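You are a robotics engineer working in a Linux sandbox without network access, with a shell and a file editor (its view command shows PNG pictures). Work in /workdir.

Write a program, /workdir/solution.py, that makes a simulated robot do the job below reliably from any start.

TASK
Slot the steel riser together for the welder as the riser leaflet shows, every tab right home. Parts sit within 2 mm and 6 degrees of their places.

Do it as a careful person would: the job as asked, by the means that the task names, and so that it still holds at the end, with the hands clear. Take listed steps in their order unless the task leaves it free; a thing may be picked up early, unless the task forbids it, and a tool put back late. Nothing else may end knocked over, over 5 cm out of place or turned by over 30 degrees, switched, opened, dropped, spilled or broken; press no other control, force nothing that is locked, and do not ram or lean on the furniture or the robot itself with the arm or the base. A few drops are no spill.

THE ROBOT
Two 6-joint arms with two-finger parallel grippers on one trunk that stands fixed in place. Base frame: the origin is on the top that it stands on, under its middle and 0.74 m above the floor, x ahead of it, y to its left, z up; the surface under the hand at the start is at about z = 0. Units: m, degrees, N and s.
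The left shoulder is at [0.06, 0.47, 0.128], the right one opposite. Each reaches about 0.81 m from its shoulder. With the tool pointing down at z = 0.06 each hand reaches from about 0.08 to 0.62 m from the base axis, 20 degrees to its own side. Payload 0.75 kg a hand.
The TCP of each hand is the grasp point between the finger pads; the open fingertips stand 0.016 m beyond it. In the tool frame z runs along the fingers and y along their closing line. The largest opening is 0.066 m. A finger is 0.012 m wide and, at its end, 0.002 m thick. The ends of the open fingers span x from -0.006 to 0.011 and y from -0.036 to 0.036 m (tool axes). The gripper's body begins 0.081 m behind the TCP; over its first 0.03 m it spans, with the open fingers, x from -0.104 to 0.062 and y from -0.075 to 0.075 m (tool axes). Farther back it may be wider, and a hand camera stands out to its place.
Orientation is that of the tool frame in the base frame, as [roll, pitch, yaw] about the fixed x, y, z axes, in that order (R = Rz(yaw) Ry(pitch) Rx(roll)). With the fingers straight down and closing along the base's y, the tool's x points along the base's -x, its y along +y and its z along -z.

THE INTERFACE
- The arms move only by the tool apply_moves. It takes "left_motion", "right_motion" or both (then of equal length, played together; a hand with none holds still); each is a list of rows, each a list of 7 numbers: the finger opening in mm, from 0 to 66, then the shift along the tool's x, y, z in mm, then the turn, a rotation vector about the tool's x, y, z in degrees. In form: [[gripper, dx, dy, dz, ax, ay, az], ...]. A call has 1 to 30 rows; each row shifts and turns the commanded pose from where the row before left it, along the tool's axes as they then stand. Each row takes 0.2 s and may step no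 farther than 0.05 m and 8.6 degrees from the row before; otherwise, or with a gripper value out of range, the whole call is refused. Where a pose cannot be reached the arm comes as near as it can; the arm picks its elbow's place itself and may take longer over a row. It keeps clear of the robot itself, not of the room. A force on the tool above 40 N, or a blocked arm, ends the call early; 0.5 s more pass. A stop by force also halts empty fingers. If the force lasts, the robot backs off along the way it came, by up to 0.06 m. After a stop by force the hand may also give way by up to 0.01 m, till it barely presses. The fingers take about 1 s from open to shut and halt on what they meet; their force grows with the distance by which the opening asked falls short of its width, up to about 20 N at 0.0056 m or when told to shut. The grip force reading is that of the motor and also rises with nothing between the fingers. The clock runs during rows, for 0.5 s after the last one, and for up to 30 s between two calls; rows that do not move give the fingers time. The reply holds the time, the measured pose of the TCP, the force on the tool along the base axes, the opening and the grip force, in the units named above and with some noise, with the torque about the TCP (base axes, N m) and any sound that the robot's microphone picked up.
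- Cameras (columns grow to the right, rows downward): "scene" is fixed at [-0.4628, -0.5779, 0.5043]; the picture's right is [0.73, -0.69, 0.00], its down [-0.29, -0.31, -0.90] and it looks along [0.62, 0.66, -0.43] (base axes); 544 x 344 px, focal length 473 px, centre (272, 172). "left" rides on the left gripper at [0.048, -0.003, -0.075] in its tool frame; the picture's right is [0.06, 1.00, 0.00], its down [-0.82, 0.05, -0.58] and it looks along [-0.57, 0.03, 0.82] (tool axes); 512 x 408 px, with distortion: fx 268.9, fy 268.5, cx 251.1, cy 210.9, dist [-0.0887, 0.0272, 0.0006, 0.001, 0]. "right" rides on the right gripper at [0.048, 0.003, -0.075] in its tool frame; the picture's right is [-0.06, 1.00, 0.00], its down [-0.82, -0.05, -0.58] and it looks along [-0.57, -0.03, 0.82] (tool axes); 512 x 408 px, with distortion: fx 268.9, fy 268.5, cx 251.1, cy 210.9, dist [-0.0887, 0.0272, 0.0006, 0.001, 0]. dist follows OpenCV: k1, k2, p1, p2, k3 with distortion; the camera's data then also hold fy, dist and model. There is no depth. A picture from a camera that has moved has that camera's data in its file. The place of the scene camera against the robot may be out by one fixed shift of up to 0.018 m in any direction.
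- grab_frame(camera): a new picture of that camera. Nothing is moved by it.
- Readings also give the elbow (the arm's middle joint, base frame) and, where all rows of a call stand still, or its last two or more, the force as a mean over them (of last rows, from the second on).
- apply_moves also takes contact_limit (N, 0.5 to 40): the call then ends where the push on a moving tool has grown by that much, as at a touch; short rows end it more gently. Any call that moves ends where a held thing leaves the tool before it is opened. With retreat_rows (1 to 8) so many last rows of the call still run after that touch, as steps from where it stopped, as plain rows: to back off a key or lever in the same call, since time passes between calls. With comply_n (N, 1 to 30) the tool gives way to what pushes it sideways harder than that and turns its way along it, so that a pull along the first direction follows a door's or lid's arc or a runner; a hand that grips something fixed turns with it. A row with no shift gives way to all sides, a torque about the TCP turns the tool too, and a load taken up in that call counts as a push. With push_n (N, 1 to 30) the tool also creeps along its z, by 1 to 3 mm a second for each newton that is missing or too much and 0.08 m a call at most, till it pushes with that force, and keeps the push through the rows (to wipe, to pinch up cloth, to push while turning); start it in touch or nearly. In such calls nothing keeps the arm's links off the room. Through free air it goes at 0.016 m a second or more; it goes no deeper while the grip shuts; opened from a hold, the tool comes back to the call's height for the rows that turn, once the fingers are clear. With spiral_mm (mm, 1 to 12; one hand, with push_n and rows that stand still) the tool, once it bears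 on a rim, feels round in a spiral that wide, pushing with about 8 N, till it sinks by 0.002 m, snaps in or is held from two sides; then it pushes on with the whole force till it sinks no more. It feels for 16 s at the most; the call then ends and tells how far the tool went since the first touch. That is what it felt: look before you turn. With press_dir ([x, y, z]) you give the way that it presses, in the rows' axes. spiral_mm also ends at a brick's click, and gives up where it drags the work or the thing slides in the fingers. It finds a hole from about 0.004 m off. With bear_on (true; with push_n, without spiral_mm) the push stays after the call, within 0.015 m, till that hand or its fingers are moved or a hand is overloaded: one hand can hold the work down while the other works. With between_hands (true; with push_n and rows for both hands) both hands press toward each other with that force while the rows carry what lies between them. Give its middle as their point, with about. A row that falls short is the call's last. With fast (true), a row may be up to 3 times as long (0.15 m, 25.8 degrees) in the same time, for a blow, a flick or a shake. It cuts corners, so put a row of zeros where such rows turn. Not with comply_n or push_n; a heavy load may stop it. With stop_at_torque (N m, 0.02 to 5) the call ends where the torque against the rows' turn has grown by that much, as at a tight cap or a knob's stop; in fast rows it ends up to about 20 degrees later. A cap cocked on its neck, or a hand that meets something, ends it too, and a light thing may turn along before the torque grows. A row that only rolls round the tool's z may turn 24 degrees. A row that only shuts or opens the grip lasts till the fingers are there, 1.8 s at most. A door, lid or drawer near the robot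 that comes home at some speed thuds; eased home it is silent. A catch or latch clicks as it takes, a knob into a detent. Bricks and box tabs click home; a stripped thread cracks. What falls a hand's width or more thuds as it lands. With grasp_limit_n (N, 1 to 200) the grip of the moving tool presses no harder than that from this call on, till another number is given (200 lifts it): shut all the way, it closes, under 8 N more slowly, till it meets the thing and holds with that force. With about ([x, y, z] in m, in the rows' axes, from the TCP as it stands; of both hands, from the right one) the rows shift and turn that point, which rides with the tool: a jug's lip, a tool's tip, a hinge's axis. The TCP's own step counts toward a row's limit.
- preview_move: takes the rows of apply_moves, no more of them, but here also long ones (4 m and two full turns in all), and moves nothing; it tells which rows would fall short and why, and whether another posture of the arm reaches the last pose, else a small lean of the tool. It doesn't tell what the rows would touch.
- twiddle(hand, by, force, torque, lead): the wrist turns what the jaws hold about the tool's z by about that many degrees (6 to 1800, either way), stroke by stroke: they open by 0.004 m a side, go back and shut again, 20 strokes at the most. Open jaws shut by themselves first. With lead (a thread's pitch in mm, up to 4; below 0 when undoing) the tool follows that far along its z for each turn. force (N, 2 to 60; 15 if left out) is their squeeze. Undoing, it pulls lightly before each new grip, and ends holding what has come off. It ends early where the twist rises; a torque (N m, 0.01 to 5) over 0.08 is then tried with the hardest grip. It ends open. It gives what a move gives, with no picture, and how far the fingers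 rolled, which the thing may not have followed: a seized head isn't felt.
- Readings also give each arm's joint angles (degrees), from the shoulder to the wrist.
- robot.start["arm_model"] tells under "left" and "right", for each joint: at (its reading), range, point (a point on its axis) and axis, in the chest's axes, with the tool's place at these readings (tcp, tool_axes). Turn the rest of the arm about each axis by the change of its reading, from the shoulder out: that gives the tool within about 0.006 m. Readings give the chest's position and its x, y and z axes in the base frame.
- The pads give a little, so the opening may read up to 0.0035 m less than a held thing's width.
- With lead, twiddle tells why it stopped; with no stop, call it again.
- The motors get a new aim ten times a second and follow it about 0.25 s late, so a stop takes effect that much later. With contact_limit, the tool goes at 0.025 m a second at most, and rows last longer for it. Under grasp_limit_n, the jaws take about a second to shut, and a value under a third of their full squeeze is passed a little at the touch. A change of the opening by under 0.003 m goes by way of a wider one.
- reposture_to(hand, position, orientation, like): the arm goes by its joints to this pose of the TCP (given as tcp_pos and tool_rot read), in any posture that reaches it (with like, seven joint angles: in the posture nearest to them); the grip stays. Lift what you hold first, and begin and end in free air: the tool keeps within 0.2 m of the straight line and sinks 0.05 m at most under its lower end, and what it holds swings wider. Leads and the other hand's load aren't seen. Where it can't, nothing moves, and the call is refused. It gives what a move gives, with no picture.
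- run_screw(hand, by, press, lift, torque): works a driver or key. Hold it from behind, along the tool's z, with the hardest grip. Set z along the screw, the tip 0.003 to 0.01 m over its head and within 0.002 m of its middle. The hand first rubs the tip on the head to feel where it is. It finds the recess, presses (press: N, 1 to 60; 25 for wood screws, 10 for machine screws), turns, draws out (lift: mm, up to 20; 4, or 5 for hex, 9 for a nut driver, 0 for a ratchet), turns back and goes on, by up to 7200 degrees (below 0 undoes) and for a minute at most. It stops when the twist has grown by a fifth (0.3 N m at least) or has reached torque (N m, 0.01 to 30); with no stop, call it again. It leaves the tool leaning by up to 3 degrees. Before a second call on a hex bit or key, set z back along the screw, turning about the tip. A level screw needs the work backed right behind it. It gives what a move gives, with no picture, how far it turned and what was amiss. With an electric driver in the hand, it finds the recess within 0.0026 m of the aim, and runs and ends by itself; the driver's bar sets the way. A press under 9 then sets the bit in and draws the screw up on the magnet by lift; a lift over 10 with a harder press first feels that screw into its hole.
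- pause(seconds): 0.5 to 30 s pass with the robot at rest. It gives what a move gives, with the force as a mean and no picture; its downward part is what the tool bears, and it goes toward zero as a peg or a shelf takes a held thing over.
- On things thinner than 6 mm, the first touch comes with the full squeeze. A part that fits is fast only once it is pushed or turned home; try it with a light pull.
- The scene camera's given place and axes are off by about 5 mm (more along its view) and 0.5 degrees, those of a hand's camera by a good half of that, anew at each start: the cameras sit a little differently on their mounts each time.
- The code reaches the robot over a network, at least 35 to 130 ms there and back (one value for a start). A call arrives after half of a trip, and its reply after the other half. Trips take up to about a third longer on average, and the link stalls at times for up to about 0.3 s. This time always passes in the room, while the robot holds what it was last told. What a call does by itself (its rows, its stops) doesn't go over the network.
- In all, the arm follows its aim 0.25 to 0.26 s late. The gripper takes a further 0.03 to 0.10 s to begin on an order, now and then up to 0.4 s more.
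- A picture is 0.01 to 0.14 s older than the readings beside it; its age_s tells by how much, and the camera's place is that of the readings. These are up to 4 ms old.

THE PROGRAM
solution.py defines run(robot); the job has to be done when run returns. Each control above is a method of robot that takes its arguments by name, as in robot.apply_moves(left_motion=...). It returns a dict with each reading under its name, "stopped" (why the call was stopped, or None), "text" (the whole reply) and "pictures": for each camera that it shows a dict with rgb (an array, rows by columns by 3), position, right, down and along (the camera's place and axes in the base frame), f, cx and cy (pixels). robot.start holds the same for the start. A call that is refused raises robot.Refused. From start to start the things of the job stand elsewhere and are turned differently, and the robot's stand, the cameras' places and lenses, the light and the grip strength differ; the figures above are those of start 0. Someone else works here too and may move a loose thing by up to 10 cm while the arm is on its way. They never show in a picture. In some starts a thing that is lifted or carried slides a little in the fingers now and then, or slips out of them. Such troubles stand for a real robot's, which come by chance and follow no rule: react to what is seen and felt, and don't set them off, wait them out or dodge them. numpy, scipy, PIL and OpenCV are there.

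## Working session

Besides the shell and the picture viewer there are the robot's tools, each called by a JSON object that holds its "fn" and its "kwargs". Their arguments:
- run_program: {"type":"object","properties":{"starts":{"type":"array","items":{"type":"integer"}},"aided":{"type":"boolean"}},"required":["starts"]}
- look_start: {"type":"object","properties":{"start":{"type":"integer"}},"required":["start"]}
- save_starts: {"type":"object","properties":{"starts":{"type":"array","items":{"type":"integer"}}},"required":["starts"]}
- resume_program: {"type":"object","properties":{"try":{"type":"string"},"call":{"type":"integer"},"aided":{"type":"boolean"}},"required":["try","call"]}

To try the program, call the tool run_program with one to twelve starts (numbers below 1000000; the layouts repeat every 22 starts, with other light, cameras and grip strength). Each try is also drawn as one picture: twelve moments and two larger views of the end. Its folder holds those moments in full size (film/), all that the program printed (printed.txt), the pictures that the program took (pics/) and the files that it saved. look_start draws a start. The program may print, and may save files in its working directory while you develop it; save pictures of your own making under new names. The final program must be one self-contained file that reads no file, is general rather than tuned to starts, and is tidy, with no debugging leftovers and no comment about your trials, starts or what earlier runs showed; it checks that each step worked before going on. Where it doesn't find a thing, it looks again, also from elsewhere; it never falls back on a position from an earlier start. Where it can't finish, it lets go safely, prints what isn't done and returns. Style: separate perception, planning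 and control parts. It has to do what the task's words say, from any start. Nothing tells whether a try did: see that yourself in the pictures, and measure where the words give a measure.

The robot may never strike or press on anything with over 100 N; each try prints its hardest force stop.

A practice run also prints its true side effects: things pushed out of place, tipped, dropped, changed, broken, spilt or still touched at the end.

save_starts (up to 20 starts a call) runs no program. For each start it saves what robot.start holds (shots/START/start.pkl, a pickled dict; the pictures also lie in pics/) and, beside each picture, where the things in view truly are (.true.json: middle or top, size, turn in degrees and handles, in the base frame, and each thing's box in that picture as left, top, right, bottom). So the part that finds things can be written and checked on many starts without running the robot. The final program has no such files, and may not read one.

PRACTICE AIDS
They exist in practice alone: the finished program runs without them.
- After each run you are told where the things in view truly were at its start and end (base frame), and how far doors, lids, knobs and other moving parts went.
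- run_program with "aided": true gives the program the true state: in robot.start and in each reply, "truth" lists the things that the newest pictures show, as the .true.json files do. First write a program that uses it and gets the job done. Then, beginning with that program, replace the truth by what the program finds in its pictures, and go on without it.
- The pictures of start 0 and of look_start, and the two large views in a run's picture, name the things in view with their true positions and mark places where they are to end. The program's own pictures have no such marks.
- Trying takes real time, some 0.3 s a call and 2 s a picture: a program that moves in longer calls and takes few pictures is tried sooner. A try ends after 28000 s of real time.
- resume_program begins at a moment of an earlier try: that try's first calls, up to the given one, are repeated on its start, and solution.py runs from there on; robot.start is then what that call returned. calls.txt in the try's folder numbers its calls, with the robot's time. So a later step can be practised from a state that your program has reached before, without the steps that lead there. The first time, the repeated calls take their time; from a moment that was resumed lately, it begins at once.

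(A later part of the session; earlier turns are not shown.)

{"fn": "run_program", "kwargs": {"starts": [212,213,214,215,216,217,218,219,220,221,222,223]}}

```text
start 212: the program ran to its end; ended at 998 s after 885 calls; force stops 0; side effects: none; picture: runs/057_start212/film.png
truly, at the start (base frame, m): cheek plate middle [0.2, 0.323, 0.045], turned -3.0 degrees; cross web middle [0.195, 0.231, 0.04], turned -3.0 degrees; tabbed gusset middle [0.132, -0.113, 0.034], turned 0.0 degrees; short bush middle [0.256, -0.035, 0.011], turned 149.0 degrees; cheek plate middle [0.197, 0.277, 0.045], turned -3.0 degrees; cross web middle [0.193, 0.185, 0.04], turned -3.0 degrees; short bush middle [-0.02, -0.223, 0.011], turned -161.0 degrees; slotted top plate middle [0.196, -0.159, 0.021], turned -90.0 degrees; tall boss middle [0.186, -0.397, 0.014], turned 119.0 degrees; brass pilot middle [0.058, -0.312, 0.02], turned 176.0 degrees; riser leaflet middle [0.404, 0.016, 0.133], turned -86.0 degrees; plate rack middle [0.196, 0.254, 0.008], turned -93.0 degrees; slotted sole plate middle [0.13, 0.05, 0.006], turned -90.0 degrees; bush rack middle [0.13, -0.175, 0.009], turned -90.0 degrees; blue heel post middle [0.328, -0.438, 0.027], turned -90.0 degrees; black rest button middle [0.274, -0.438, 0.023], turned -90.0 degrees
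truly, at the end (base frame, m): cheek plate middle [0.113, 0.05, 0.041], turned -90.0 degrees; cross web middle [0.13, 0.02, 0.036], turned 0.0 degrees; tabbed gusset middle [0.094, 0.05, 0.03], turned -180.0 degrees; short bush middle [0.13, 0.124, 0.013], turned 147.0 degrees; cheek plate middle [0.147, 0.05, 0.041], turned -90.0 degrees; cross web middle [0.13, 0.08, 0.036], turned 0.0 degrees; tabbed gusset middle [0.166, 0.05, 0.03], turned 0.0 degrees; short bush middle [0.13, -0.024, 0.013], turned 171.0 degrees; slotted top plate middle [0.13, 0.05, 0.076], turned -90.0 degrees; tall boss middle [0.13, 0.05, 0.086], turned 43.0 degrees; brass pilot middle [0.13, 0.05, 0.109], turned 42.0 degrees; plate rack middle [0.196, 0.256, 0.008], turned -93.0 degrees; bush rack middle [0.13, -0.178, 0.009], turned -90.0 degrees; black rest button middle [0.274, -0.438, 0.023], turned -90.0 degrees; slotted sole plate middle [0.13, 0.05, 0.006], turned -90.0 degrees; brass locating pin middle [0.274, -0.492, 0.03], turned -90.0 degrees
All parts of the riser are home.

start 213: the program ran to its end; ended at 723 s after 714 calls; force stops 0; side effects: none; picture: runs/057_start213/film.png
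truly, at the start (base frame, m): cheek plate middle [0.194, 0.323, 0.045], turned -8.0 degrees; cross web middle [0.182, 0.232, 0.04], turned -8.0 degrees; tabbed gusset middle [0.132, -0.113, 0.034], turned 0.0 degrees; short bush middle [-0.019, 0.223, 0.011], turned -177.0 degrees; cheek plate middle [0.188, 0.278, 0.045], turned -8.0 degrees; cross web middle [0.176, 0.187, 0.04], turned -8.0 degrees; tabbed gusset middle [0.132, -0.159, 0.034], turned 0.0 degrees; short bush middle [-0.006, -0.124, 0.011], turned -63.0 degrees; slotted top plate middle [0.196, -0.159, 0.021], turned -90.0 degrees; tall boss middle [0.175, -0.335, 0.014], turned 156.0 degrees; brass pilot middle [0.223, -0.013, 0.02], turned -13.0 degrees; riser leaflet middle [0.402, 0.044, 0.133], turned -94.0 degrees; plate rack middle [0.185, 0.255, 0.008], turned -98.0 degrees; bush rack middle [0.13, -0.175, 0.009], turned -90.0 degrees; slotted sole plate middle [0.13, 0.05, 0.006], turned -90.0 degrees; blue heel post middle [0.328, -0.438, 0.027], turned -90.0 degrees
truly, at the end (base frame, m): cheek plate middle [0.113, 0.05, 0.041], turned -90.0 degrees; cross web middle [0.13, 0.02, 0.036], turned 0.0 degrees; tabbed gusset middle [0.094, 0.05, 0.03], turned -180.0 degrees; short bush middle [0.13, 0.124, 0.013], turned -152.0 degrees; cheek plate middle [0.147, 0.05, 0.041], turned -90.0 degrees; cross web middle [0.13, 0.08, 0.036], turned 0.0 degrees; tabbed gusset middle [0.166, 0.05, 0.03], turned 0.0 degrees; short bush middle [0.13, -0.024, 0.013], turned -108.0 degrees; slotted top plate middle [0.13, 0.051, 0.076], turned -90.0 degrees; tall boss middle [0.13, 0.051, 0.086], turned -30.0 degrees; brass pilot middle [0.13, 0.051, 0.109], turned -52.0 degrees; plate rack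 middle [0.185, 0.257, 0.008], turned -98.0 degrees; bush rack middle [0.13, -0.175, 0.009], turned -90.0 degrees; slotted sole plate middle [0.13, 0.05, 0.006], turned -90.0 degrees; blue heel post middle [0.328, -0.438, 0.027], turned -90.0 degrees; riser leaflet middle [0.402, 0.044, 0.133], turned -94.0 degrees
All parts of the riser are home.

start 214: the program ran to its end; ended at 805 s after 738 calls; force stops 0; side effects: none; picture: runs/057_start214/film.png
truly, at the start (base frame, m): cheek plate middle [0.129, 0.356, 0.045], turned 5.0 degrees; cross web middle [0.137, 0.264, 0.04], turned 5.0 degrees; tabbed gusset middle [0.132, -0.113, 0.034], turned 0.0 degrees; short bush middle [0.252, -0.049, 0.011], turned -93.0 degrees; cheek plate middle [0.133, 0.31, 0.045], turned 5.0 degrees; cross web middle [0.141, 0.219, 0.04], turned 5.0 degrees; tabbed gusset middle [0.132, -0.159, 0.034], turned 0.0 degrees; short bush middle [-0.006, -0.134, 0.011], turned 11.0 degrees; slotted top plate middle [0.196, -0.159, 0.021], turned -90.0 degrees; tall boss middle [0.261, -0.36, 0.014], turned -169.0 degrees; brass pilot middle [0.116, -0.293, 0.02], turned 26.0 degrees; riser leaflet middle [0.405, 0.046, 0.133], turned -96.0 degrees; bush rack middle [0.13, -0.175, 0.009], turned -90.0 degrees; plate rack middle [0.135, 0.287, 0.008], turned -85.0 degrees; slotted sole plate middle [0.13, 0.05, 0.006], turned -90.0 degrees; red guide post middle [0.436, -0.438, 0.043], turned -90.0 degrees
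truly, at the end (base frame, m): cheek plate middle [0.113, 0.05, 0.041], turned -90.0 degrees; cross web middle [0.13, 0.02, 0.036], turned 0.0 degrees; tabbed gusset middle [0.094, 0.05, 0.03], turned -180.0 degrees; short bush middle [0.13, 0.124, 0.013], turned -102.0 degrees; cheek plate middle [0.147, 0.05, 0.041], turned -90.0 degrees; cross web middle [0.13, 0.08, 0.036], turned 0.0 degrees; tabbed gusset middle [0.166, 0.05, 0.03], turned -1.0 degrees; short bush middle [0.13, -0.024, 0.013], turned -17.0 degrees; slotted top plate middle [0.13, 0.05, 0.076], turned -90.0 degrees; tall boss middle [0.13, 0.05, 0.086], turned -119.0 degrees; brass pilot middle [0.13, 0.051, 0.109], turned 38.0 degrees; plate rack middle [0.134, 0.289, 0.008], turned -85.0 degrees; bush rack middle [0.13, -0.175, 0.009], turned -90.0 degrees; slotted sole plate middle [0.13, 0.05, 0.006], turned -90.0 degrees; riser leaflet middle [0.405, 0.046, 0.133], turned -96.0 degrees; post rack middle [0.355, -0.492, 0.01], turned -90.0 degrees
All parts of the riser are home.

start 215: the program ran to its end; ended at 845 s after 785 calls; force stops 0; side effects: none; picture: runs/057_start215/film.png
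truly, at the start (base frame, m): cheek plate middle [0.158, 0.348, 0.045], turned -4.0 degrees; cross web middle [0.152, 0.256, 0.04], turned -4.0 degrees; tabbed gusset middle [0.128, -0.086, 0.034], turned 0.0 degrees; cheek plate middle [0.155, 0.302, 0.045], turned -4.0 degrees; cross web middle [0.149, 0.21, 0.04], turned -4.0 degrees; tabbed gusset middle [0.128, -0.132, 0.034], turned 0.0 degrees; short bush middle [0.179, -0.23, 0.016], turned 38.0 degrees; slotted top plate middle [0.192, -0.132, 0.021], turned -90.0 degrees; tall boss middle [0.004, -0.304, 0.014], turned 11.0 degrees; brass pilot middle [0.359, -0.246, 0.02], turned 61.0 degrees; riser leaflet middle [0.36, 0.101, 0.133], turned -91.0 degrees; plate rack middle [0.153, 0.279, 0.008], turned -94.0 degrees; slotted sole plate middle [0.13, 0.05, 0.006], turned -90.0 degrees; bush rack middle [0.126, -0.148, 0.009], turned -90.0 degrees; blue heel post middle [0.328, -0.438, 0.027], turned -90.0 degrees; red guide post middle [0.436, -0.438, 0.043], turned -90.0 degrees
truly, at the end (base frame, m): cheek plate middle [0.113, 0.05, 0.041], turned -90.0 degrees; cross web middle [0.13, 0.02, 0.036], turned 0.0 degrees; tabbed gusset middle [0.094, 0.05, 0.03], turned 180.0 degrees; short bush middle [0.13, 0.124, 0.013], turned -121.0 degrees; cheek plate middle [0.147, 0.05, 0.041], turned -90.0 degrees; cross web middle [0.13, 0.08, 0.036], turned 0.0 degrees; tabbed gusset middle [0.166, 0.05, 0.03], turned 0.0 degrees; short bush middle [0.13, -0.024, 0.013], turned 61.0 degrees; slotted top plate middle [0.13, 0.051, 0.076], turned -90.0 degrees; tall boss middle [0.13, 0.051, 0.086], turned -135.0 degrees; brass pilot middle [0.13, 0.051, 0.109], turned 109.0 degrees; plate rack middle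 [0.153, 0.28, 0.008], turned -93.0 degrees; bush rack middle [0.126, -0.149, 0.009], turned -90.0 degrees; riser leaflet middle [0.36, 0.101, 0.133], turned -91.0 degrees; blue heel post middle [0.328, -0.438, 0.027], turned -90.0 degrees; slotted sole plate middle [0.13, 0.05, 0.006], turned -90.0 degrees
All parts of the riser are home.

start 216: the program ran to its end; ended at 724 s after 713 calls; force stops 0; side effects: none; picture: runs/057_start216/film.png
truly, at the start (base frame, m): cheek plate middle [0.155, 0.346, 0.045], turned -15.0 degrees; cross web middle [0.132, 0.257, 0.04], turned -15.0 degrees; tabbed gusset middle [0.132, -0.113, 0.034], turned 0.0 degrees; short bush middle [0.246, 0.069, 0.011], turned -89.0 degrees; cheek plate middle [0.143, 0.302, 0.045], turned -15.0 degrees; cross web middle [0.12, 0.213, 0.04], turned -15.0 degrees; tabbed gusset middle [0.132, -0.159, 0.034], turned 0.0 degrees; short bush middle [0.06, -0.341, 0.011], turned -125.0 degrees; slotted top plate middle [0.196, -0.159, 0.021], turned -90.0 degrees; tall boss middle [0.177, -0.351, 0.014], turned -56.0 degrees; brass pilot middle [0.254, -0.14, 0.02], turned -152.0 degrees; riser leaflet middle [0.405, -0.03, 0.133], turned -97.0 degrees; slotted sole plate middle [0.13, 0.05, 0.006], turned -90.0 degrees; bush rack middle [0.13, -0.175, 0.009], turned -90.0 degrees; plate rack middle [0.137, 0.279, 0.008], turned -105.0 degrees; black rest button middle [0.274, -0.438, 0.023], turned -90.0 degrees
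truly, at the end (base frame, m): cheek plate middle [0.147, 0.05, 0.041], turned -90.0 degrees; cross web middle [0.13, 0.02, 0.036], turned 0.0 degrees; tabbed gusset middle [0.094, 0.05, 0.03], turned -179.0 degrees; short bush middle [0.13, 0.124, 0.013], turned -107.0 degrees; cheek plate middle [0.113, 0.05, 0.041], turned -90.0 degrees; cross web middle [0.13, 0.08, 0.036], turned 0.0 degrees; tabbed gusset middle [0.166, 0.05, 0.03], turned 0.0 degrees; short bush middle [0.13, -0.024, 0.013], turned 135.0 degrees; slotted top plate middle [0.13, 0.05, 0.076], turned -90.0 degrees; tall boss middle [0.13, 0.05, 0.086], turned -154.0 degrees; brass pilot middle [0.13, 0.051, 0.109], turned -126.0 degrees; plate rack middle [0.137, 0.28, 0.008], turned -105.0 degrees; bush rack middle [0.13, -0.175, 0.009], turned -90.0 degrees; black rest button middle [0.274, -0.438, 0.023], turned -90.0 degrees; slotted sole plate middle [0.13, 0.05, 0.006], turned -90.0 degrees; blue heel post middle [0.328, -0.438, 0.027], turned -90.0 degrees
All parts of the riser are home.

start 217: the program ran to its end; ended at 769 s after 730 calls; force stops 0; side effects: none; picture: runs/057_start217/film.png
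truly, at the start (base frame, m): cheek plate middle [0.189, 0.351, 0.045], turned -27.0 degrees; cross web middle [0.147, 0.269, 0.04], turned -27.0 degrees; tabbed gusset middle [0.132, -0.113, 0.034], turned 0.0 degrees; short bush middle [0.098, -0.317, 0.011], turned -165.0 degrees; cheek plate middle [0.168, 0.31, 0.045], turned -27.0 degrees; cross web middle [0.127, 0.228, 0.04], turned -27.0 degrees; tabbed gusset middle [0.132, -0.159, 0.034], turned 0.0 degrees; short bush middle [0.032, -0.339, 0.011], turned 0.0 degrees; slotted top plate middle [0.196, -0.159, 0.021], turned -90.0 degrees; tall boss middle [0.239, -0.335, 0.014], turned 59.0 degrees; brass pilot middle [0.242, -0.014, 0.02], turned 92.0 degrees; riser leaflet middle [0.397, 0.086, 0.133], turned -94.0 degrees; plate rack middle [0.158, 0.289, 0.008], turned -117.0 degrees; bush rack middle [0.13, -0.175, 0.009], turned -90.0 degrees; slotted sole plate middle [0.13, 0.05, 0.006], turned -90.0 degrees; blue heel post middle [0.328, -0.438, 0.027], turned -90.0 degrees
truly, at the end (base frame, m): cheek plate middle [0.147, 0.05, 0.041], turned -90.0 degrees; cross web middle [0.13, 0.08, 0.036], turned 0.0 degrees; tabbed gusset middle [0.094, 0.05, 0.03], turned -180.0 degrees; short bush middle [0.13, -0.024, 0.013], turned 138.0 degrees; cheek plate middle [0.113, 0.05, 0.041], turned -90.0 degrees; cross web middle [0.13, 0.02, 0.036], turned 0.0 degrees; tabbed gusset middle [0.166, 0.05, 0.03], turned 0.0 degrees; short bush middle [0.13, 0.124, 0.013], turned -166.0 degrees; slotted top plate middle [0.13, 0.05, 0.076], turned -90.0 degrees; tall boss middle [0.13, 0.05, 0.086], turned 99.0 degrees; brass pilot middle [0.13, 0.05, 0.109], turned 80.0 degrees; plate rack middle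 [0.158, 0.29, 0.008], turned -117.0 degrees; bush rack middle [0.13, -0.176, 0.009], turned -90.0 degrees; black rest button middle [0.274, -0.438, 0.023], turned -90.0 degrees; slotted sole plate middle [0.13, 0.05, 0.006], turned -90.0 degrees; blue heel post middle [0.328, -0.438, 0.027], turned -90.0 degrees
All parts of the riser are home.

start 218: the program ran to its end; ended at 853 s after 715 calls; force stops 0; side effects: none; picture: runs/057_start218/film.png
truly, at the start (base frame, m): cheek plate middle [0.131, 0.329, 0.045], turned 13.0 degrees; cross web middle [0.152, 0.239, 0.04], turned 13.0 degrees; tabbed gusset middle [0.132, -0.113, 0.034], turned 0.0 degrees; short bush middle [-0.013, -0.297, 0.011], turned -175.0 degrees; cheek plate middle [0.142, 0.284, 0.045], turned 13.0 degrees; cross web middle [0.163, 0.194, 0.04], turned 13.0 degrees; tabbed gusset middle [0.132, -0.159, 0.034], turned 0.0 degrees; short bush middle [-0.003, -0.213, 0.011], turned -102.0 degrees; slotted top plate middle [0.196, -0.159, 0.021], turned -90.0 degrees; tall boss middle [0.193, -0.372, 0.014], turned 141.0 degrees; brass pilot middle [-0.001, -0.132, 0.009], turned -93.0 degrees; riser leaflet middle [0.415, -0.004, 0.133], turned -104.0 degrees; plate rack middle [0.147, 0.261, 0.008], turned -77.0 degrees; bush rack middle [0.13, -0.175, 0.009], turned -90.0 degrees; slotted sole plate middle [0.13, 0.05, 0.006], turned -90.0 degrees; post rack middle [0.355, -0.492, 0.01], turned -90.0 degrees
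truly, at the end (base frame, m): cheek plate middle [0.147, 0.05, 0.041], turned -90.0 degrees; cross web middle [0.13, 0.02, 0.036], turned 0.0 degrees; tabbed gusset middle [0.094, 0.05, 0.03], turned 180.0 degrees; short bush middle [0.13, 0.124, 0.013], turned -56.0 degrees; cheek plate middle [0.113, 0.05, 0.041], turned -90.0 degrees; cross web middle [0.13, 0.08, 0.036], turned 0.0 degrees; tabbed gusset middle [0.166, 0.05, 0.03], turned 0.0 degrees; short bush middle [0.13, -0.024, 0.013], turned -118.0 degrees; slotted top plate middle [0.13, 0.05, 0.076], turned -90.0 degrees; tall boss middle [0.13, 0.051, 0.086], turned -45.0 degrees; brass pilot middle [0.129, 0.05, 0.109], turned -108.0 degrees; plate rack middle [0.146, 0.263, 0.008], turned -77.0 degrees; bush rack middle [0.13, -0.175, 0.009], turned -90.0 degrees; slotted sole plate middle [0.13, 0.05, 0.006], turned -90.0 degrees; riser leaflet middle [0.415, -0.004, 0.133], turned -104.0 degrees
All parts of the riser are home.

start 219: the program ran to its end; ended at 767 s after 714 calls; force stops 0; side effects: none; picture: runs/057_start219/film.png
truly, at the start (base frame, m): cheek plate middle [0.09, 0.34, 0.045], turned 21.0 degrees; cross web middle [0.123, 0.254, 0.04], turned 21.0 degrees; tabbed gusset middle [0.112, -0.093, 0.034], turned 1.0 degrees; short bush middle [0.01, 0.087, 0.011], turned -138.0 degrees; cheek plate middle [0.106, 0.297, 0.045], turned 21.0 degrees; cross web middle [0.139, 0.211, 0.04], turned 21.0 degrees; tabbed gusset middle [0.113, -0.139, 0.034], turned 1.0 degrees; short bush middle [-0.011, -0.266, 0.011], turned -119.0 degrees; slotted top plate middle [0.177, -0.138, 0.021], turned -89.0 degrees; tall boss middle [-0.028, -0.205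, 0.014], turned 51.0 degrees; brass pilot middle [0.115, -0.322, 0.02], turned 129.0 degrees; riser leaflet middle [0.391, 0.067, 0.133], turned -87.0 degrees; slotted sole plate middle [0.13, 0.05, 0.006], turned -90.0 degrees; plate rack middle [0.115, 0.275, 0.008], turned -69.0 degrees; bush rack middle [0.112, -0.155, 0.009], turned -89.0 degrees; blue heel post middle [0.328, -0.438, 0.027], turned -90.0 degrees
truly, at the end (base frame, m): cheek plate middle [0.147, 0.05, 0.041], turned 90.0 degrees; cross web middle [0.13, 0.08, 0.036], turned 0.0 degrees; tabbed gusset middle [0.166, 0.05, 0.03], turned 0.0 degrees; short bush middle [0.13, 0.124, 0.013], turned -117.0 degrees; cheek plate middle [0.113, 0.05, 0.041], turned 90.0 degrees; cross web middle [0.13, 0.02, 0.036], turned 0.0 degrees; tabbed gusset middle [0.094, 0.05, 0.03], turned 180.0 degrees; short bush middle [0.13, -0.024, 0.013], turned -131.0 degrees; slotted top plate middle [0.13, 0.051, 0.076], turned -90.0 degrees; tall boss middle [0.129, 0.051, 0.086], turned 25.0 degrees; brass pilot middle [0.129, 0.05, 0.109], turned 18.0 degrees; plate rack middle [0.114, 0.278, 0.008], turned -69.0 degrees; bush rack middle [0.112, -0.155, 0.009], turned -89.0 degrees; black rest button middle [0.274, -0.438, 0.023], turned -90.0 degrees; slotted sole plate middle [0.13, 0.05, 0.006], turned -90.0 degrees; blue heel post middle [0.328, -0.438, 0.027], turned -90.0 degrees
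All parts of the riser are home.

start 220: the program ran to its end; ended at 885 s after 762 calls; force stops 0; side effects: none; picture: runs/057_start220/film.png
truly, at the start (base frame, m): cheek plate middle [0.107, 0.336, 0.045], turned 20.0 degrees; cross web middle [0.138, 0.25, 0.04], turned 20.0 degrees; tabbed gusset middle [0.132, -0.113, 0.034], turned 0.0 degrees; short bush middle [-0.005, -0.214, 0.011], turned 165.0 degrees; cheek plate middle [0.123, 0.293, 0.045], turned 20.0 degrees; cross web middle [0.154, 0.206, 0.04], turned 20.0 degrees; tabbed gusset middle [0.132, -0.159, 0.034], turned 0.0 degrees; short bush middle [-0.013, -0.123, 0.011], turned 166.0 degrees; slotted top plate middle [0.196, -0.159, 0.021], turned -90.0 degrees; tall boss middle [0.316, -0.312, 0.014], turned 169.0 degrees; brass pilot middle [0.264, -0.102, 0.02], turned 85.0 degrees; riser leaflet middle [0.402, -0.013, 0.133], turned -94.0 degrees; bush rack middle [0.13, -0.175, 0.009], turned -90.0 degrees; slotted sole plate middle [0.13, 0.05, 0.006], turned -90.0 degrees; plate rack middle [0.13, 0.271, 0.008], turned -70.0 degrees; blue heel post middle [0.328, -0.438, 0.027], turned -90.0 degrees
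truly, at the end (base frame, m): cheek plate middle [0.147, 0.05, 0.041], turned 90.0 degrees; cross web middle [0.13, 0.02, 0.036], turned 0.0 degrees; tabbed gusset middle [0.094, 0.05, 0.03], turned -180.0 degrees; short bush middle [0.13, -0.024, 0.013], turned 134.0 degrees; cheek plate middle [0.113, 0.05, 0.041], turned 90.0 degrees; cross web middle [0.13, 0.08, 0.036], turned 0.0 degrees; tabbed gusset middle [0.166, 0.05, 0.03], turned 0.0 degrees; short bush middle [0.13, 0.124, 0.013], turned 148.0 degrees; slotted top plate middle [0.13, 0.05, 0.076], turned -91.0 degrees; tall boss middle [0.13, 0.051, 0.086], turned -150.0 degrees; brass pilot middle [0.13, 0.051, 0.109], turned 99.0 degrees; plate rack middle [0.13, 0.272, 0.008], turned -70.0 degrees; bush rack middle [0.13, -0.175, 0.009], turned -90.0 degrees; black rest button middle [0.274, -0.438, 0.023], turned -90.0 degrees; slotted sole plate middle [0.13, 0.05, 0.006], turned -90.0 degrees; blue heel post middle [0.328, -0.438, 0.027], turned -90.0 degrees
All parts of the riser are home.

start 221: the program ran to its end; ended at 895 s after 841 calls; force stops 0; side effects: none; picture: runs/057_start221/film.png
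truly, at the start (base frame, m): cheek plate middle [0.141, 0.346, 0.045], turned -23.0 degrees; cross web middle [0.105, 0.262, 0.04], turned -23.0 degrees; tabbed gusset middle [0.125, -0.109, 0.034], turned -3.0 degrees; short bush middle [0.352, -0.298, 0.011], turned -31.0 degrees; cheek plate middle [0.123, 0.304, 0.045], turned -23.0 degrees; cross web middle [0.086, 0.22, 0.04], turned -23.0 degrees; short bush middle [0.168, -0.375, 0.011], turned 123.0 degrees; slotted top plate middle [0.186, -0.158, 0.021], turned -93.0 degrees; tall boss middle [-0.023, -0.172, 0.014], turned 29.0 degrees; brass pilot middle [0.253, 0.117, 0.02], turned -179.0 degrees; red guide post middle [0.436, -0.438, 0.043], turned -90.0 degrees; red guide post middle [0.436, -0.546, 0.043], turned -90.0 degrees; blue heel post middle [0.382, -0.492, 0.027], turned -90.0 degrees; blue heel post middle [0.328, -0.438, 0.027], turned -90.0 degrees; black rest button middle [0.328, -0.492, 0.023], turned -90.0 degrees; blue heel post middle [0.382, -0.546, 0.027], turned -90.0 degrees
truly, at the end (base frame, m): cheek plate middle [0.113, 0.05, 0.041], turned -90.0 degrees; cross web middle [0.13, 0.08, 0.036], turned 0.0 degrees; tabbed gusset middle [0.094, 0.051, 0.03], turned -180.0 degrees; short bush middle [0.13, -0.024, 0.013], turned 9.0 degrees; cheek plate middle [0.147, 0.05, 0.041], turned -90.0 degrees; cross web middle [0.13, 0.02, 0.036], turned 0.0 degrees; tabbed gusset middle [0.166, 0.05, 0.03], turned 0.0 degrees; short bush middle [0.13, 0.125, 0.013], turned -1.0 degrees; slotted top plate middle [0.131, 0.05, 0.076], turned -90.0 degrees; tall boss middle [0.13, 0.049, 0.086], turned -15.0 degrees; brass pilot middle [0.131, 0.049, 0.109], turned 127.0 degrees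; plate rack middle [0.114, 0.283, 0.008], turned -114.0 degrees; bush rack middle [0.12, -0.171, 0.009], turned -93.0 degrees; riser leaflet middle [0.381, 0.091, 0.133], turned -90.0 degrees; slotted sole plate middle [0.13, 0.05, 0.006], turned -90.0 degrees; blue heel post middle [0.328, -0.438, 0.027], turned -90.0 degrees
All parts of the riser are home.

start 222: the program ran to its end; ended at 766 s after 729 calls; force stops 0; side effects: none; picture: runs/057_start222/film.png
truly, at the start (base frame, m): cheek plate middle [0.161, 0.358, 0.045], turned 14.0 degrees; cross web middle [0.184, 0.268, 0.04], turned 14.0 degrees; tabbed gusset middle [0.132, -0.113, 0.034], turned 0.0 degrees; short bush middle [0.024, 0.133, 0.011], turned -25.0 degrees; cheek plate middle [0.173, 0.313, 0.045], turned 14.0 degrees; cross web middle [0.195, 0.224, 0.04], turned 14.0 degrees; short bush middle [0.015, -0.345, 0.011], turned 115.0 degrees; slotted top plate middle [0.196, -0.159, 0.021], turned -90.0 degrees; tall boss middle [0.139, -0.339, 0.014], turned -159.0 degrees; brass pilot middle [0.343, -0.337, 0.02], turned 166.0 degrees; riser leaflet middle [0.378, 0.092, 0.133], turned -90.0 degrees; slotted sole plate middle [0.13, 0.05, 0.006], turned -90.0 degrees; bush rack middle [0.13, -0.175, 0.009], turned -90.0 degrees; plate rack middle [0.178, 0.291, 0.008], turned -76.0 degrees; blue heel post middle [0.328, -0.438, 0.027], turned -90.0 degrees; black rest button middle [0.274, -0.438, 0.023], turned -90.0 degrees
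truly, at the end (base frame, m): cheek plate middle [0.147, 0.05, 0.041], turned -90.0 degrees; cross web middle [0.13, 0.02, 0.036], turned 0.0 degrees; tabbed gusset middle [0.094, 0.05, 0.03], turned -180.0 degrees; short bush middle [0.13, 0.124, 0.013], turned -11.0 degrees; cheek plate middle [0.113, 0.05, 0.041], turned -90.0 degrees; cross web middle [0.13, 0.08, 0.036], turned 0.0 degrees; tabbed gusset middle [0.166, 0.05, 0.03], turned 0.0 degrees; short bush middle [0.13, -0.024, 0.013], turned 6.0 degrees; slotted top plate middle [0.13, 0.051, 0.076], turned -90.0 degrees; tall boss middle [0.13, 0.05, 0.086], turned -3.0 degrees; brass pilot middle [0.13, 0.051, 0.109], turned -128.0 degrees; plate rack middle [0.177, 0.293, 0.008], turned -75.0 degrees; bush rack middle [0.13, -0.176, 0.009], turned -90.0 degrees; riser leaflet middle [0.378, 0.092, 0.133], turned -90.0 degrees; slotted sole plate middle [0.13, 0.05, 0.006], turned -90.0 degrees; blue heel post middle [0.328, -0.438, 0.027], turned -90.0 degrees
All parts of the riser are home.

start 223: the program ran to its end; ended at 802 s after 750 calls; force stops 0; side effects: none; picture: runs/057_start223/film.png
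truly, at the start (base frame, m): cheek plate middle [0.189, 0.338, 0.045], turned -6.0 degrees; cross web middle [0.179, 0.247, 0.04], turned -6.0 degrees; tabbed gusset middle [0.113, -0.12, 0.034], turned 4.0 degrees; short bush middle [0.23, 0.076, 0.011], turned 144.0 degrees; cheek plate middle [0.184, 0.292, 0.045], turned -6.0 degrees; cross web middle [0.174, 0.201, 0.04], turned -6.0 degrees; tabbed gusset middle [0.116, -0.166, 0.034], turned 4.0 degrees; short bush middle [0.169, -0.252, 0.016], turned 14.0 degrees; slotted top plate middle [0.18, -0.162, 0.021], turned -86.0 degrees; tall boss middle [0.243, -0.027, 0.014], turned 3.0 degrees; brass pilot middle [0.258, -0.071, 0.02], turned 147.0 degrees; riser leaflet middle [0.395, 0.061, 0.133], turned -87.0 degrees; plate rack middle [0.181, 0.27, 0.008], turned -96.0 degrees; slotted sole plate middle [0.13, 0.05, 0.006], turned -90.0 degrees; bush rack middle [0.115, -0.182, 0.009], turned -86.0 degrees
truly, at the end (base frame, m): cheek plate middle [0.147, 0.05, 0.041], turned -90.0 degrees; cross web middle [0.13, 0.02, 0.036], turned 0.0 degrees; tabbed gusset middle [0.094, 0.05, 0.03], turned -180.0 degrees; short bush middle [0.13, 0.124, 0.013], turned 136.0 degrees; cheek plate middle [0.113, 0.05, 0.041], turned -90.0 degrees; cross web middle [0.13, 0.08, 0.036], turned 0.0 degrees; tabbed gusset middle [0.166, 0.05, 0.03], turned 0.0 degrees; short bush middle [0.13, -0.024, 0.013], turned 32.0 degrees; slotted top plate middle [0.13, 0.049, 0.076], turned -90.0 degrees; tall boss middle [0.131, 0.05, 0.086], turned -11.0 degrees; brass pilot middle [0.131, 0.05, 0.109], turned 156.0 degrees; plate rack middle [0.181, 0.27, 0.008], turned -96.0 degrees; bush rack middle [0.115, -0.183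, 0.009], turned -86.0 degrees; slotted sole plate middle [0.13, 0.05, 0.006], turned -90.0 degrees; blue heel post middle [0.328, -0.438, 0.027], turned -90.0 degrees; riser leaflet middle [0.395, 0.061, 0.133], turned -87.0 degrees
All parts of the riser are home.
```

```bash
cd /workdir && cp solution.py solution_057.py && cp -r src src_057 && for d in runs/057_start2*; do echo "$d pauses=$(grep -c pause $d/calls.txt) lines=$(wc -l < $d/calls.txt) $(cat $d/printed.txt | tr '\n' ' ')"; done; head -5 runs/057_start212/calls.txt | cut -c1-250; ls runs/057_start212; grep -n -i "trial\|start [0-9]\|earlier run\|debug\|TODO\|practice" solution.py; grep -n "pause" solution.py
```

```text
runs/057_start212 pauses=2 lines=885 All parts of the riser are home. 
runs/057_start213 pauses=0 lines=714 All parts of the riser are home. 
runs/057_start214 pauses=0 lines=738 All parts of the riser are home. 
runs/057_start215 pauses=1 lines=785 All parts of the riser are home. 
runs/057_start216 pauses=0 lines=713 All parts of the riser are home. 
runs/057_start217 pauses=0 lines=730 All parts of the riser are home. 
runs/057_start218 pauses=0 lines=715 All parts of the riser are home. 
runs/057_start219 pauses=0 lines=714 All parts of the riser are home. 
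runs/057_start220 pauses=2 lines=762 All parts of the riser are home. 
runs/057_start221 pauses=2 lines=841 All parts of the riser are home. 
runs/057_start222 pauses=0 lines=729 All parts of the riser are home. 
runs/057_start223 pauses=1 lines=750 All parts of the riser are home. 
1 3.1 s apply_moves
2 6.1 s apply_moves
3 7.5 s apply_moves
4 7.6 s grab_frame
5 11.2 s apply_moves
calls.txt
film
film.png
pics
printed.txt
solution.py
1250:        trial = copy.copy(body)
1251:        return trial, *self.settle_on(views, trial, self.scenery([body]), sigma)
1256:            trial, share, count = self.check(body, views, STANDING)
1258:            if flat and count > 300 and share < 0.55 and self.home_in(views, trial, self.scenery([body]))[0] > max(0.6, share + 0.15):
1259:                body.pose = trial.pose
1349:            trial, share, count = self.check(part, views, spread((0.5, 0.5, 2), 1))
1350:            if count > 60 and (share < 0.35 or self.off_seat(trial, self.sole, part.seat)[1] > 2.5):
2381:        self.link.act("pause", seconds=1.0)
```

View /workdir/runs/057_start212/film.png

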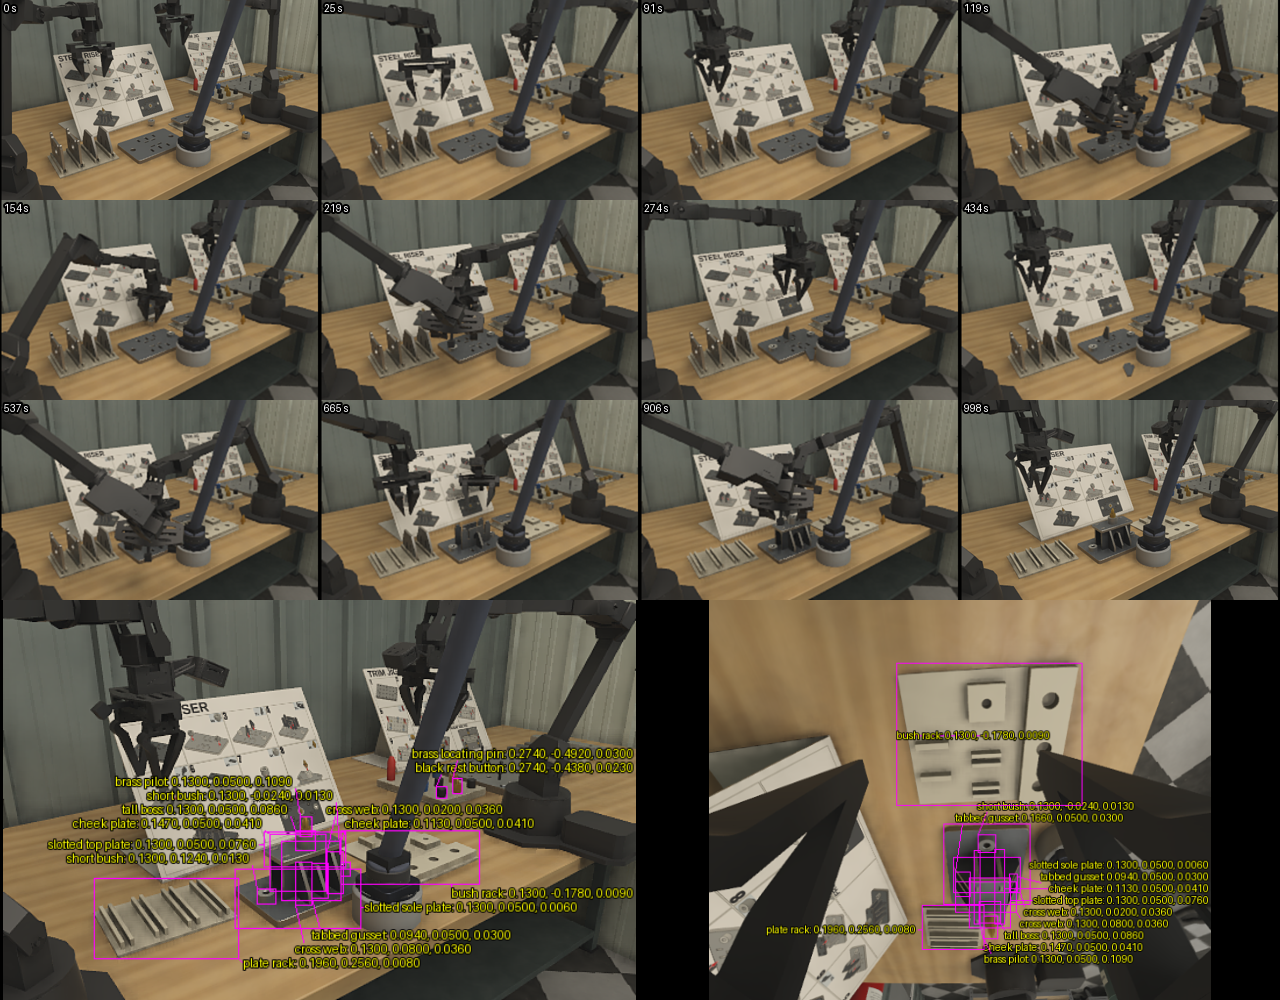

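```bash
cd /workdir && sed -n 2300,2430p solution.py; for s in 212 215 220 221 223; do echo == $s; grep -n -B3 -A1 pause runs/057_start$s/calls.txt | cut -c1-160; done; ls runs/057_start215/pics | head -20; ls runs/057_start215/pics | wc -l; cat sheet.py
```

```text
        arm, kind = plan.arm, plan.part.kind
        arm.creep(self.over_seat(plan, kind.gates[0] + 14, kind.inward), 7, 2.5)
        self.watch(plan)
        for gate in kind.gates:
            if not self.lower(plan, gate + 3.5, feeling):
                return False
            for _ in range(2):
                aside, _, angle = arm.miss(self.over_seat(plan, 0))
                if aside > 1.3 or angle > 1.5:
                    arm.creep(self.over_seat(plan, gate + 3), 3, 0.7)
                    self.watch(plan)
        return self.lower(plan, -1.5, feeling)

    def let_go(self, plan):
        plan.part.base = None if plan.base is TABLE else plan.base
        plan.arm.release()
        self.withdraw(plan.arm)

    def set_down(self, plan):
        """Lower the held part till the table bears it. A plate that is let go aslant has to be looked for again."""
        self.bring_over(plan)
        plan.arm.creep(self.over_seat(plan, 12), 7, 2.5)
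        plan.arm.sink(self.over_seat(plan, 3))
        plan.arm.sink(self.over_seat(plan, -4), 2.0, 3.5)
        plan.arm.ease()
        self.let_go(plan)
        plan.part.pose = self.seated(plan)
        self.planner.used.append(plan.part.middle)
        if not plan.part.kind.round and np.abs(plan.seat[2, :3]).max() < np.cos(5 * DEG):
            self.bench.lose(plan.part)

    def place(self, plan):
        """Put the held part into its seat under the other hand's eye, and check that it stays home."""
        part, watcher = plan.part, self.planner.other(plan.arm)
        watcher.opening = OPEN
        self.bring_over(plan)
        posted = any(self.reach(watcher, post) for margin in (20, 10) for post in self.planner.posts(plan, margin)[:12])
        if not posted and plan.base is self.bench.sole:
            raise Trouble("the other hand finds no place to watch from")
        self.watch(plan)
        if not any(self.insert(plan, feeling) for feeling in (False, True)):
            raise Trouble(f"the {part.name} does not go home")
        self.let_go(plan)
        self.watch(plan, [self.seated(plan)])
        if not self.bench.is_home(part, plan.base, plan.seat):
            raise Trouble(f"the {part.name} is not home")
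        if plan.base is self.bench.sole:
            part.seat = plan.seat
            self.planner.forget()

    def carry_out(self, plan):
        if plan.arm.held is None:
            self.pick(plan)
        (self.set_down if plan.base is TABLE else self.place)(plan)

    # The course of the job

    def advance(self):
        """Take the next step that the job needs. Parts that seem out of reach are looked for afresh once."""
        bench, kind = self.bench, self.bench.next_kind()
        if not self.surveyed:
            self.survey()
        elif not bench.complete() and bench.searches < (1 if bench.spare(kind) else 2):
            self.search()
        elif kind is None:
            self.inspect()
        elif not bench.spare(kind):
            raise Impasse(f"no {kind.name} is to be found")
        else:
            plan = self.planner.next_step(kind)
            if plan is not None:
                self.carry_out(plan)
            elif any(arm.held for arm in self.arms) or self.planner.brushing:
                raise Impasse(f"no {kind.name} can be brought to its seat")
            else:
                self.planner.brushing = True
                for part in bench.spare(kind):
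                    bench.lose(part)

    def regroup(self, trouble):
        """After a step that failed: see what the hands still hold, learn from it, and take them clear."""
        self.link.act("pause", seconds=1.0)
        slipped = [arm for arm in self.arms if arm.let_slip()]
        if not slipped:
            self.planner.setbacks += [(arm, arm.q) for arm in self.arms]
            if isinstance(trouble, Astray) and all(arm.held is not trouble.body for arm in self.arms):
                self.bench.lose(trouble.body)
        for arm in slipped:
            self.bench.lose(arm.held)
            arm.held = None
        for arm in self.arms:
            arm.fumbles += 1
            with contextlib.suppress(Trouble):
                arm.ease()
                if arm.tool[2, 3] < Planner.CRUISE:
                    self.withdraw(arm)

    def attempt(self, step, *arguments):
        try:
            step(*arguments)
        except Trouble as trouble:
            self.regroup(trouble)

    def wind_up(self):
        """Put down whatever is still held, take the hands clear, and tell what is not done."""
        for arm, planning in itertools.product(self.arms, (self.planner.to_rack, self.planner.lay_aside, self.planner.lay_aside)):
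            plan = arm.held and planning(arm.held)
            if plan:
                self.attempt(self.carry_out, plan)
        for arm in self.arms:
            self.attempt(self.park, arm)
        undone = [kind.name for kind in LEAFLET_ORDER for _ in self.bench.empty_seats(kind)]
        print(f"Not fitted: {', '.join(undone)}." if undone else "All parts of the riser are home.")

    def run(self):
        most, idle = 0, 0
        try:
            while not self.inspected:
                self.attempt(self.advance)
                home = sum(part.seat is not None for part in self.bench.parts)
                most, idle = max(most, home), 0 if home > most else idle + 1
                if idle > PATIENCE:
                    raise Impasse("too many steps in a row have failed")
        except Impasse as impasse:
            print(f"Giving up: {impasse}.")
        finally:
            self.wind_up()


def run(robot):
    Job(robot).run()
== 212
222-222 260.0 s apply_moves
223-223 263.4 s apply_moves
224-224 268.7 s apply_moves
225:225 270.2 s pause
226-226 272.4 s apply_moves
--
280-280 368.4 s apply_moves
281-281 369.1 s apply_moves
282-282 369.2 s grab_frame
283:283 370.8 s pause
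284-284 371.7 s apply_moves
== 215
108-108 155.2 s apply_moves
109-109 156.0 s apply_moves
110-110 156.1 s grab_frame
111:111 157.8 s pause
112-112 158.6 s apply_moves
== 220
51-51 97.7 s apply_moves
52-52 98.5 s apply_moves
53-53 98.6 s grab_frame
54:54 100.3 s pause
55-55 101.1 s apply_moves
--
577-577 623.7 s apply_moves
578-578 626.3 s apply_moves
579-579 628.6 s apply_moves
580:580 630.3 s pause
581-581 631.1 s apply_moves
== 221
139-139 156.5 s apply_moves
140-140 159.6 s apply_moves
141-141 162.4 s apply_moves
142:142 164.0 s pause
143-143 164.8 s apply_moves
--
703-703 711.3 s apply_moves
704-704 712.7 s apply_moves
705-705 714.2 s apply_moves
706:706 715.8 s pause
707-707 716.6 s apply_moves
== 223
173-173 199.4 s apply_moves
174-174 200.2 s apply_moves
175-175 201.4 s apply_moves
176:176 202.9 s pause
177-177 203.9 s apply_moves
000_left.json
000_left.png
000_right.json
000_right.png
000_scene.json
000_scene.png
005_left.json
005_left.png
008_left.json
008_left.png
010_left.json
010_left.png
013_left.json
013_left.png
015_left.json
015_left.png
018_left.json
018_left.png
020_left.json
020_left.png
366
import sys,cv2,numpy as np
run=sys.argv[1]; names=sys.argv[2].split(',')
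ims=[]
for n in names:
    im=cv2.imread(f'runs/{run}/pics/{n}.png'); im=cv2.resize(im,(512,408)); cv2.putText(im,n,(5,18),0,0.6,(0,255,255),2); ims.append(im)
while len(ims)%3: ims.append(np.zeros_like(ims[0]))
cv2.imwrite('v/a.png',np.vstack([np.hstack(ims[i:i+3]) for i in range(0,len(ims),3)]))
```

View /workdir/runs/057_start221/film.png

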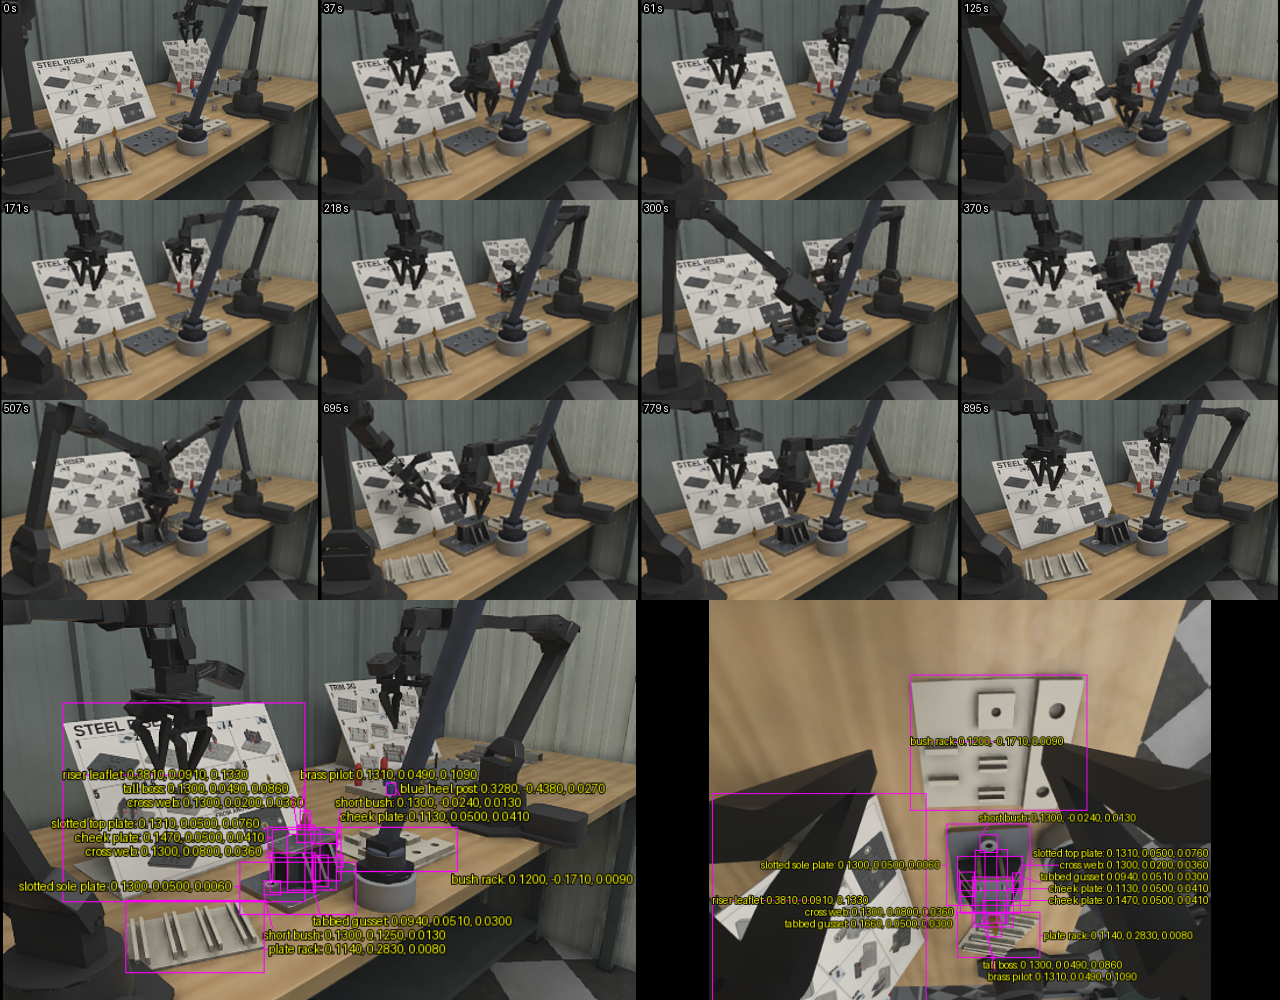

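```bash
cd /workdir && cat > around.py <<'E'
import sys,glob,os,cv2,numpy as np
rows=[]
for s,c in [a.split(':') for a in sys.argv[2:]]:
    c=int(c)
    fs=sorted(glob.glob(f'runs/057_start{s}/pics/*.png'),key=lambda f:int(os.path.basename(f).split('_')[0]))
    n=[int(os.path.basename(f).split('_')[0]) for f in fs]
    before=[f for f,k in zip(fs,n) if k<=c][-2:]
    after=[f for f,k in zip(fs,n) if k>c][:2]
    ims=[]
    for f in before+after:
        im=cv2.resize(cv2.imread(f),(420,335)); cv2.putText(im,f'{s}@{c} '+os.path.basename(f),(5,18),0,0.55,(0,255,255),2); ims.append(im)
    rows.append(np.hstack(ims))
cv2.imwrite(sys.argv[1],np.vstack(rows))
E
python3 around.py v/a.png 212:283 215:111 220:54 220:580; python3 around.py v/b.png 221:142 221:706 223:176 212:225
```

```text
(no output)
```

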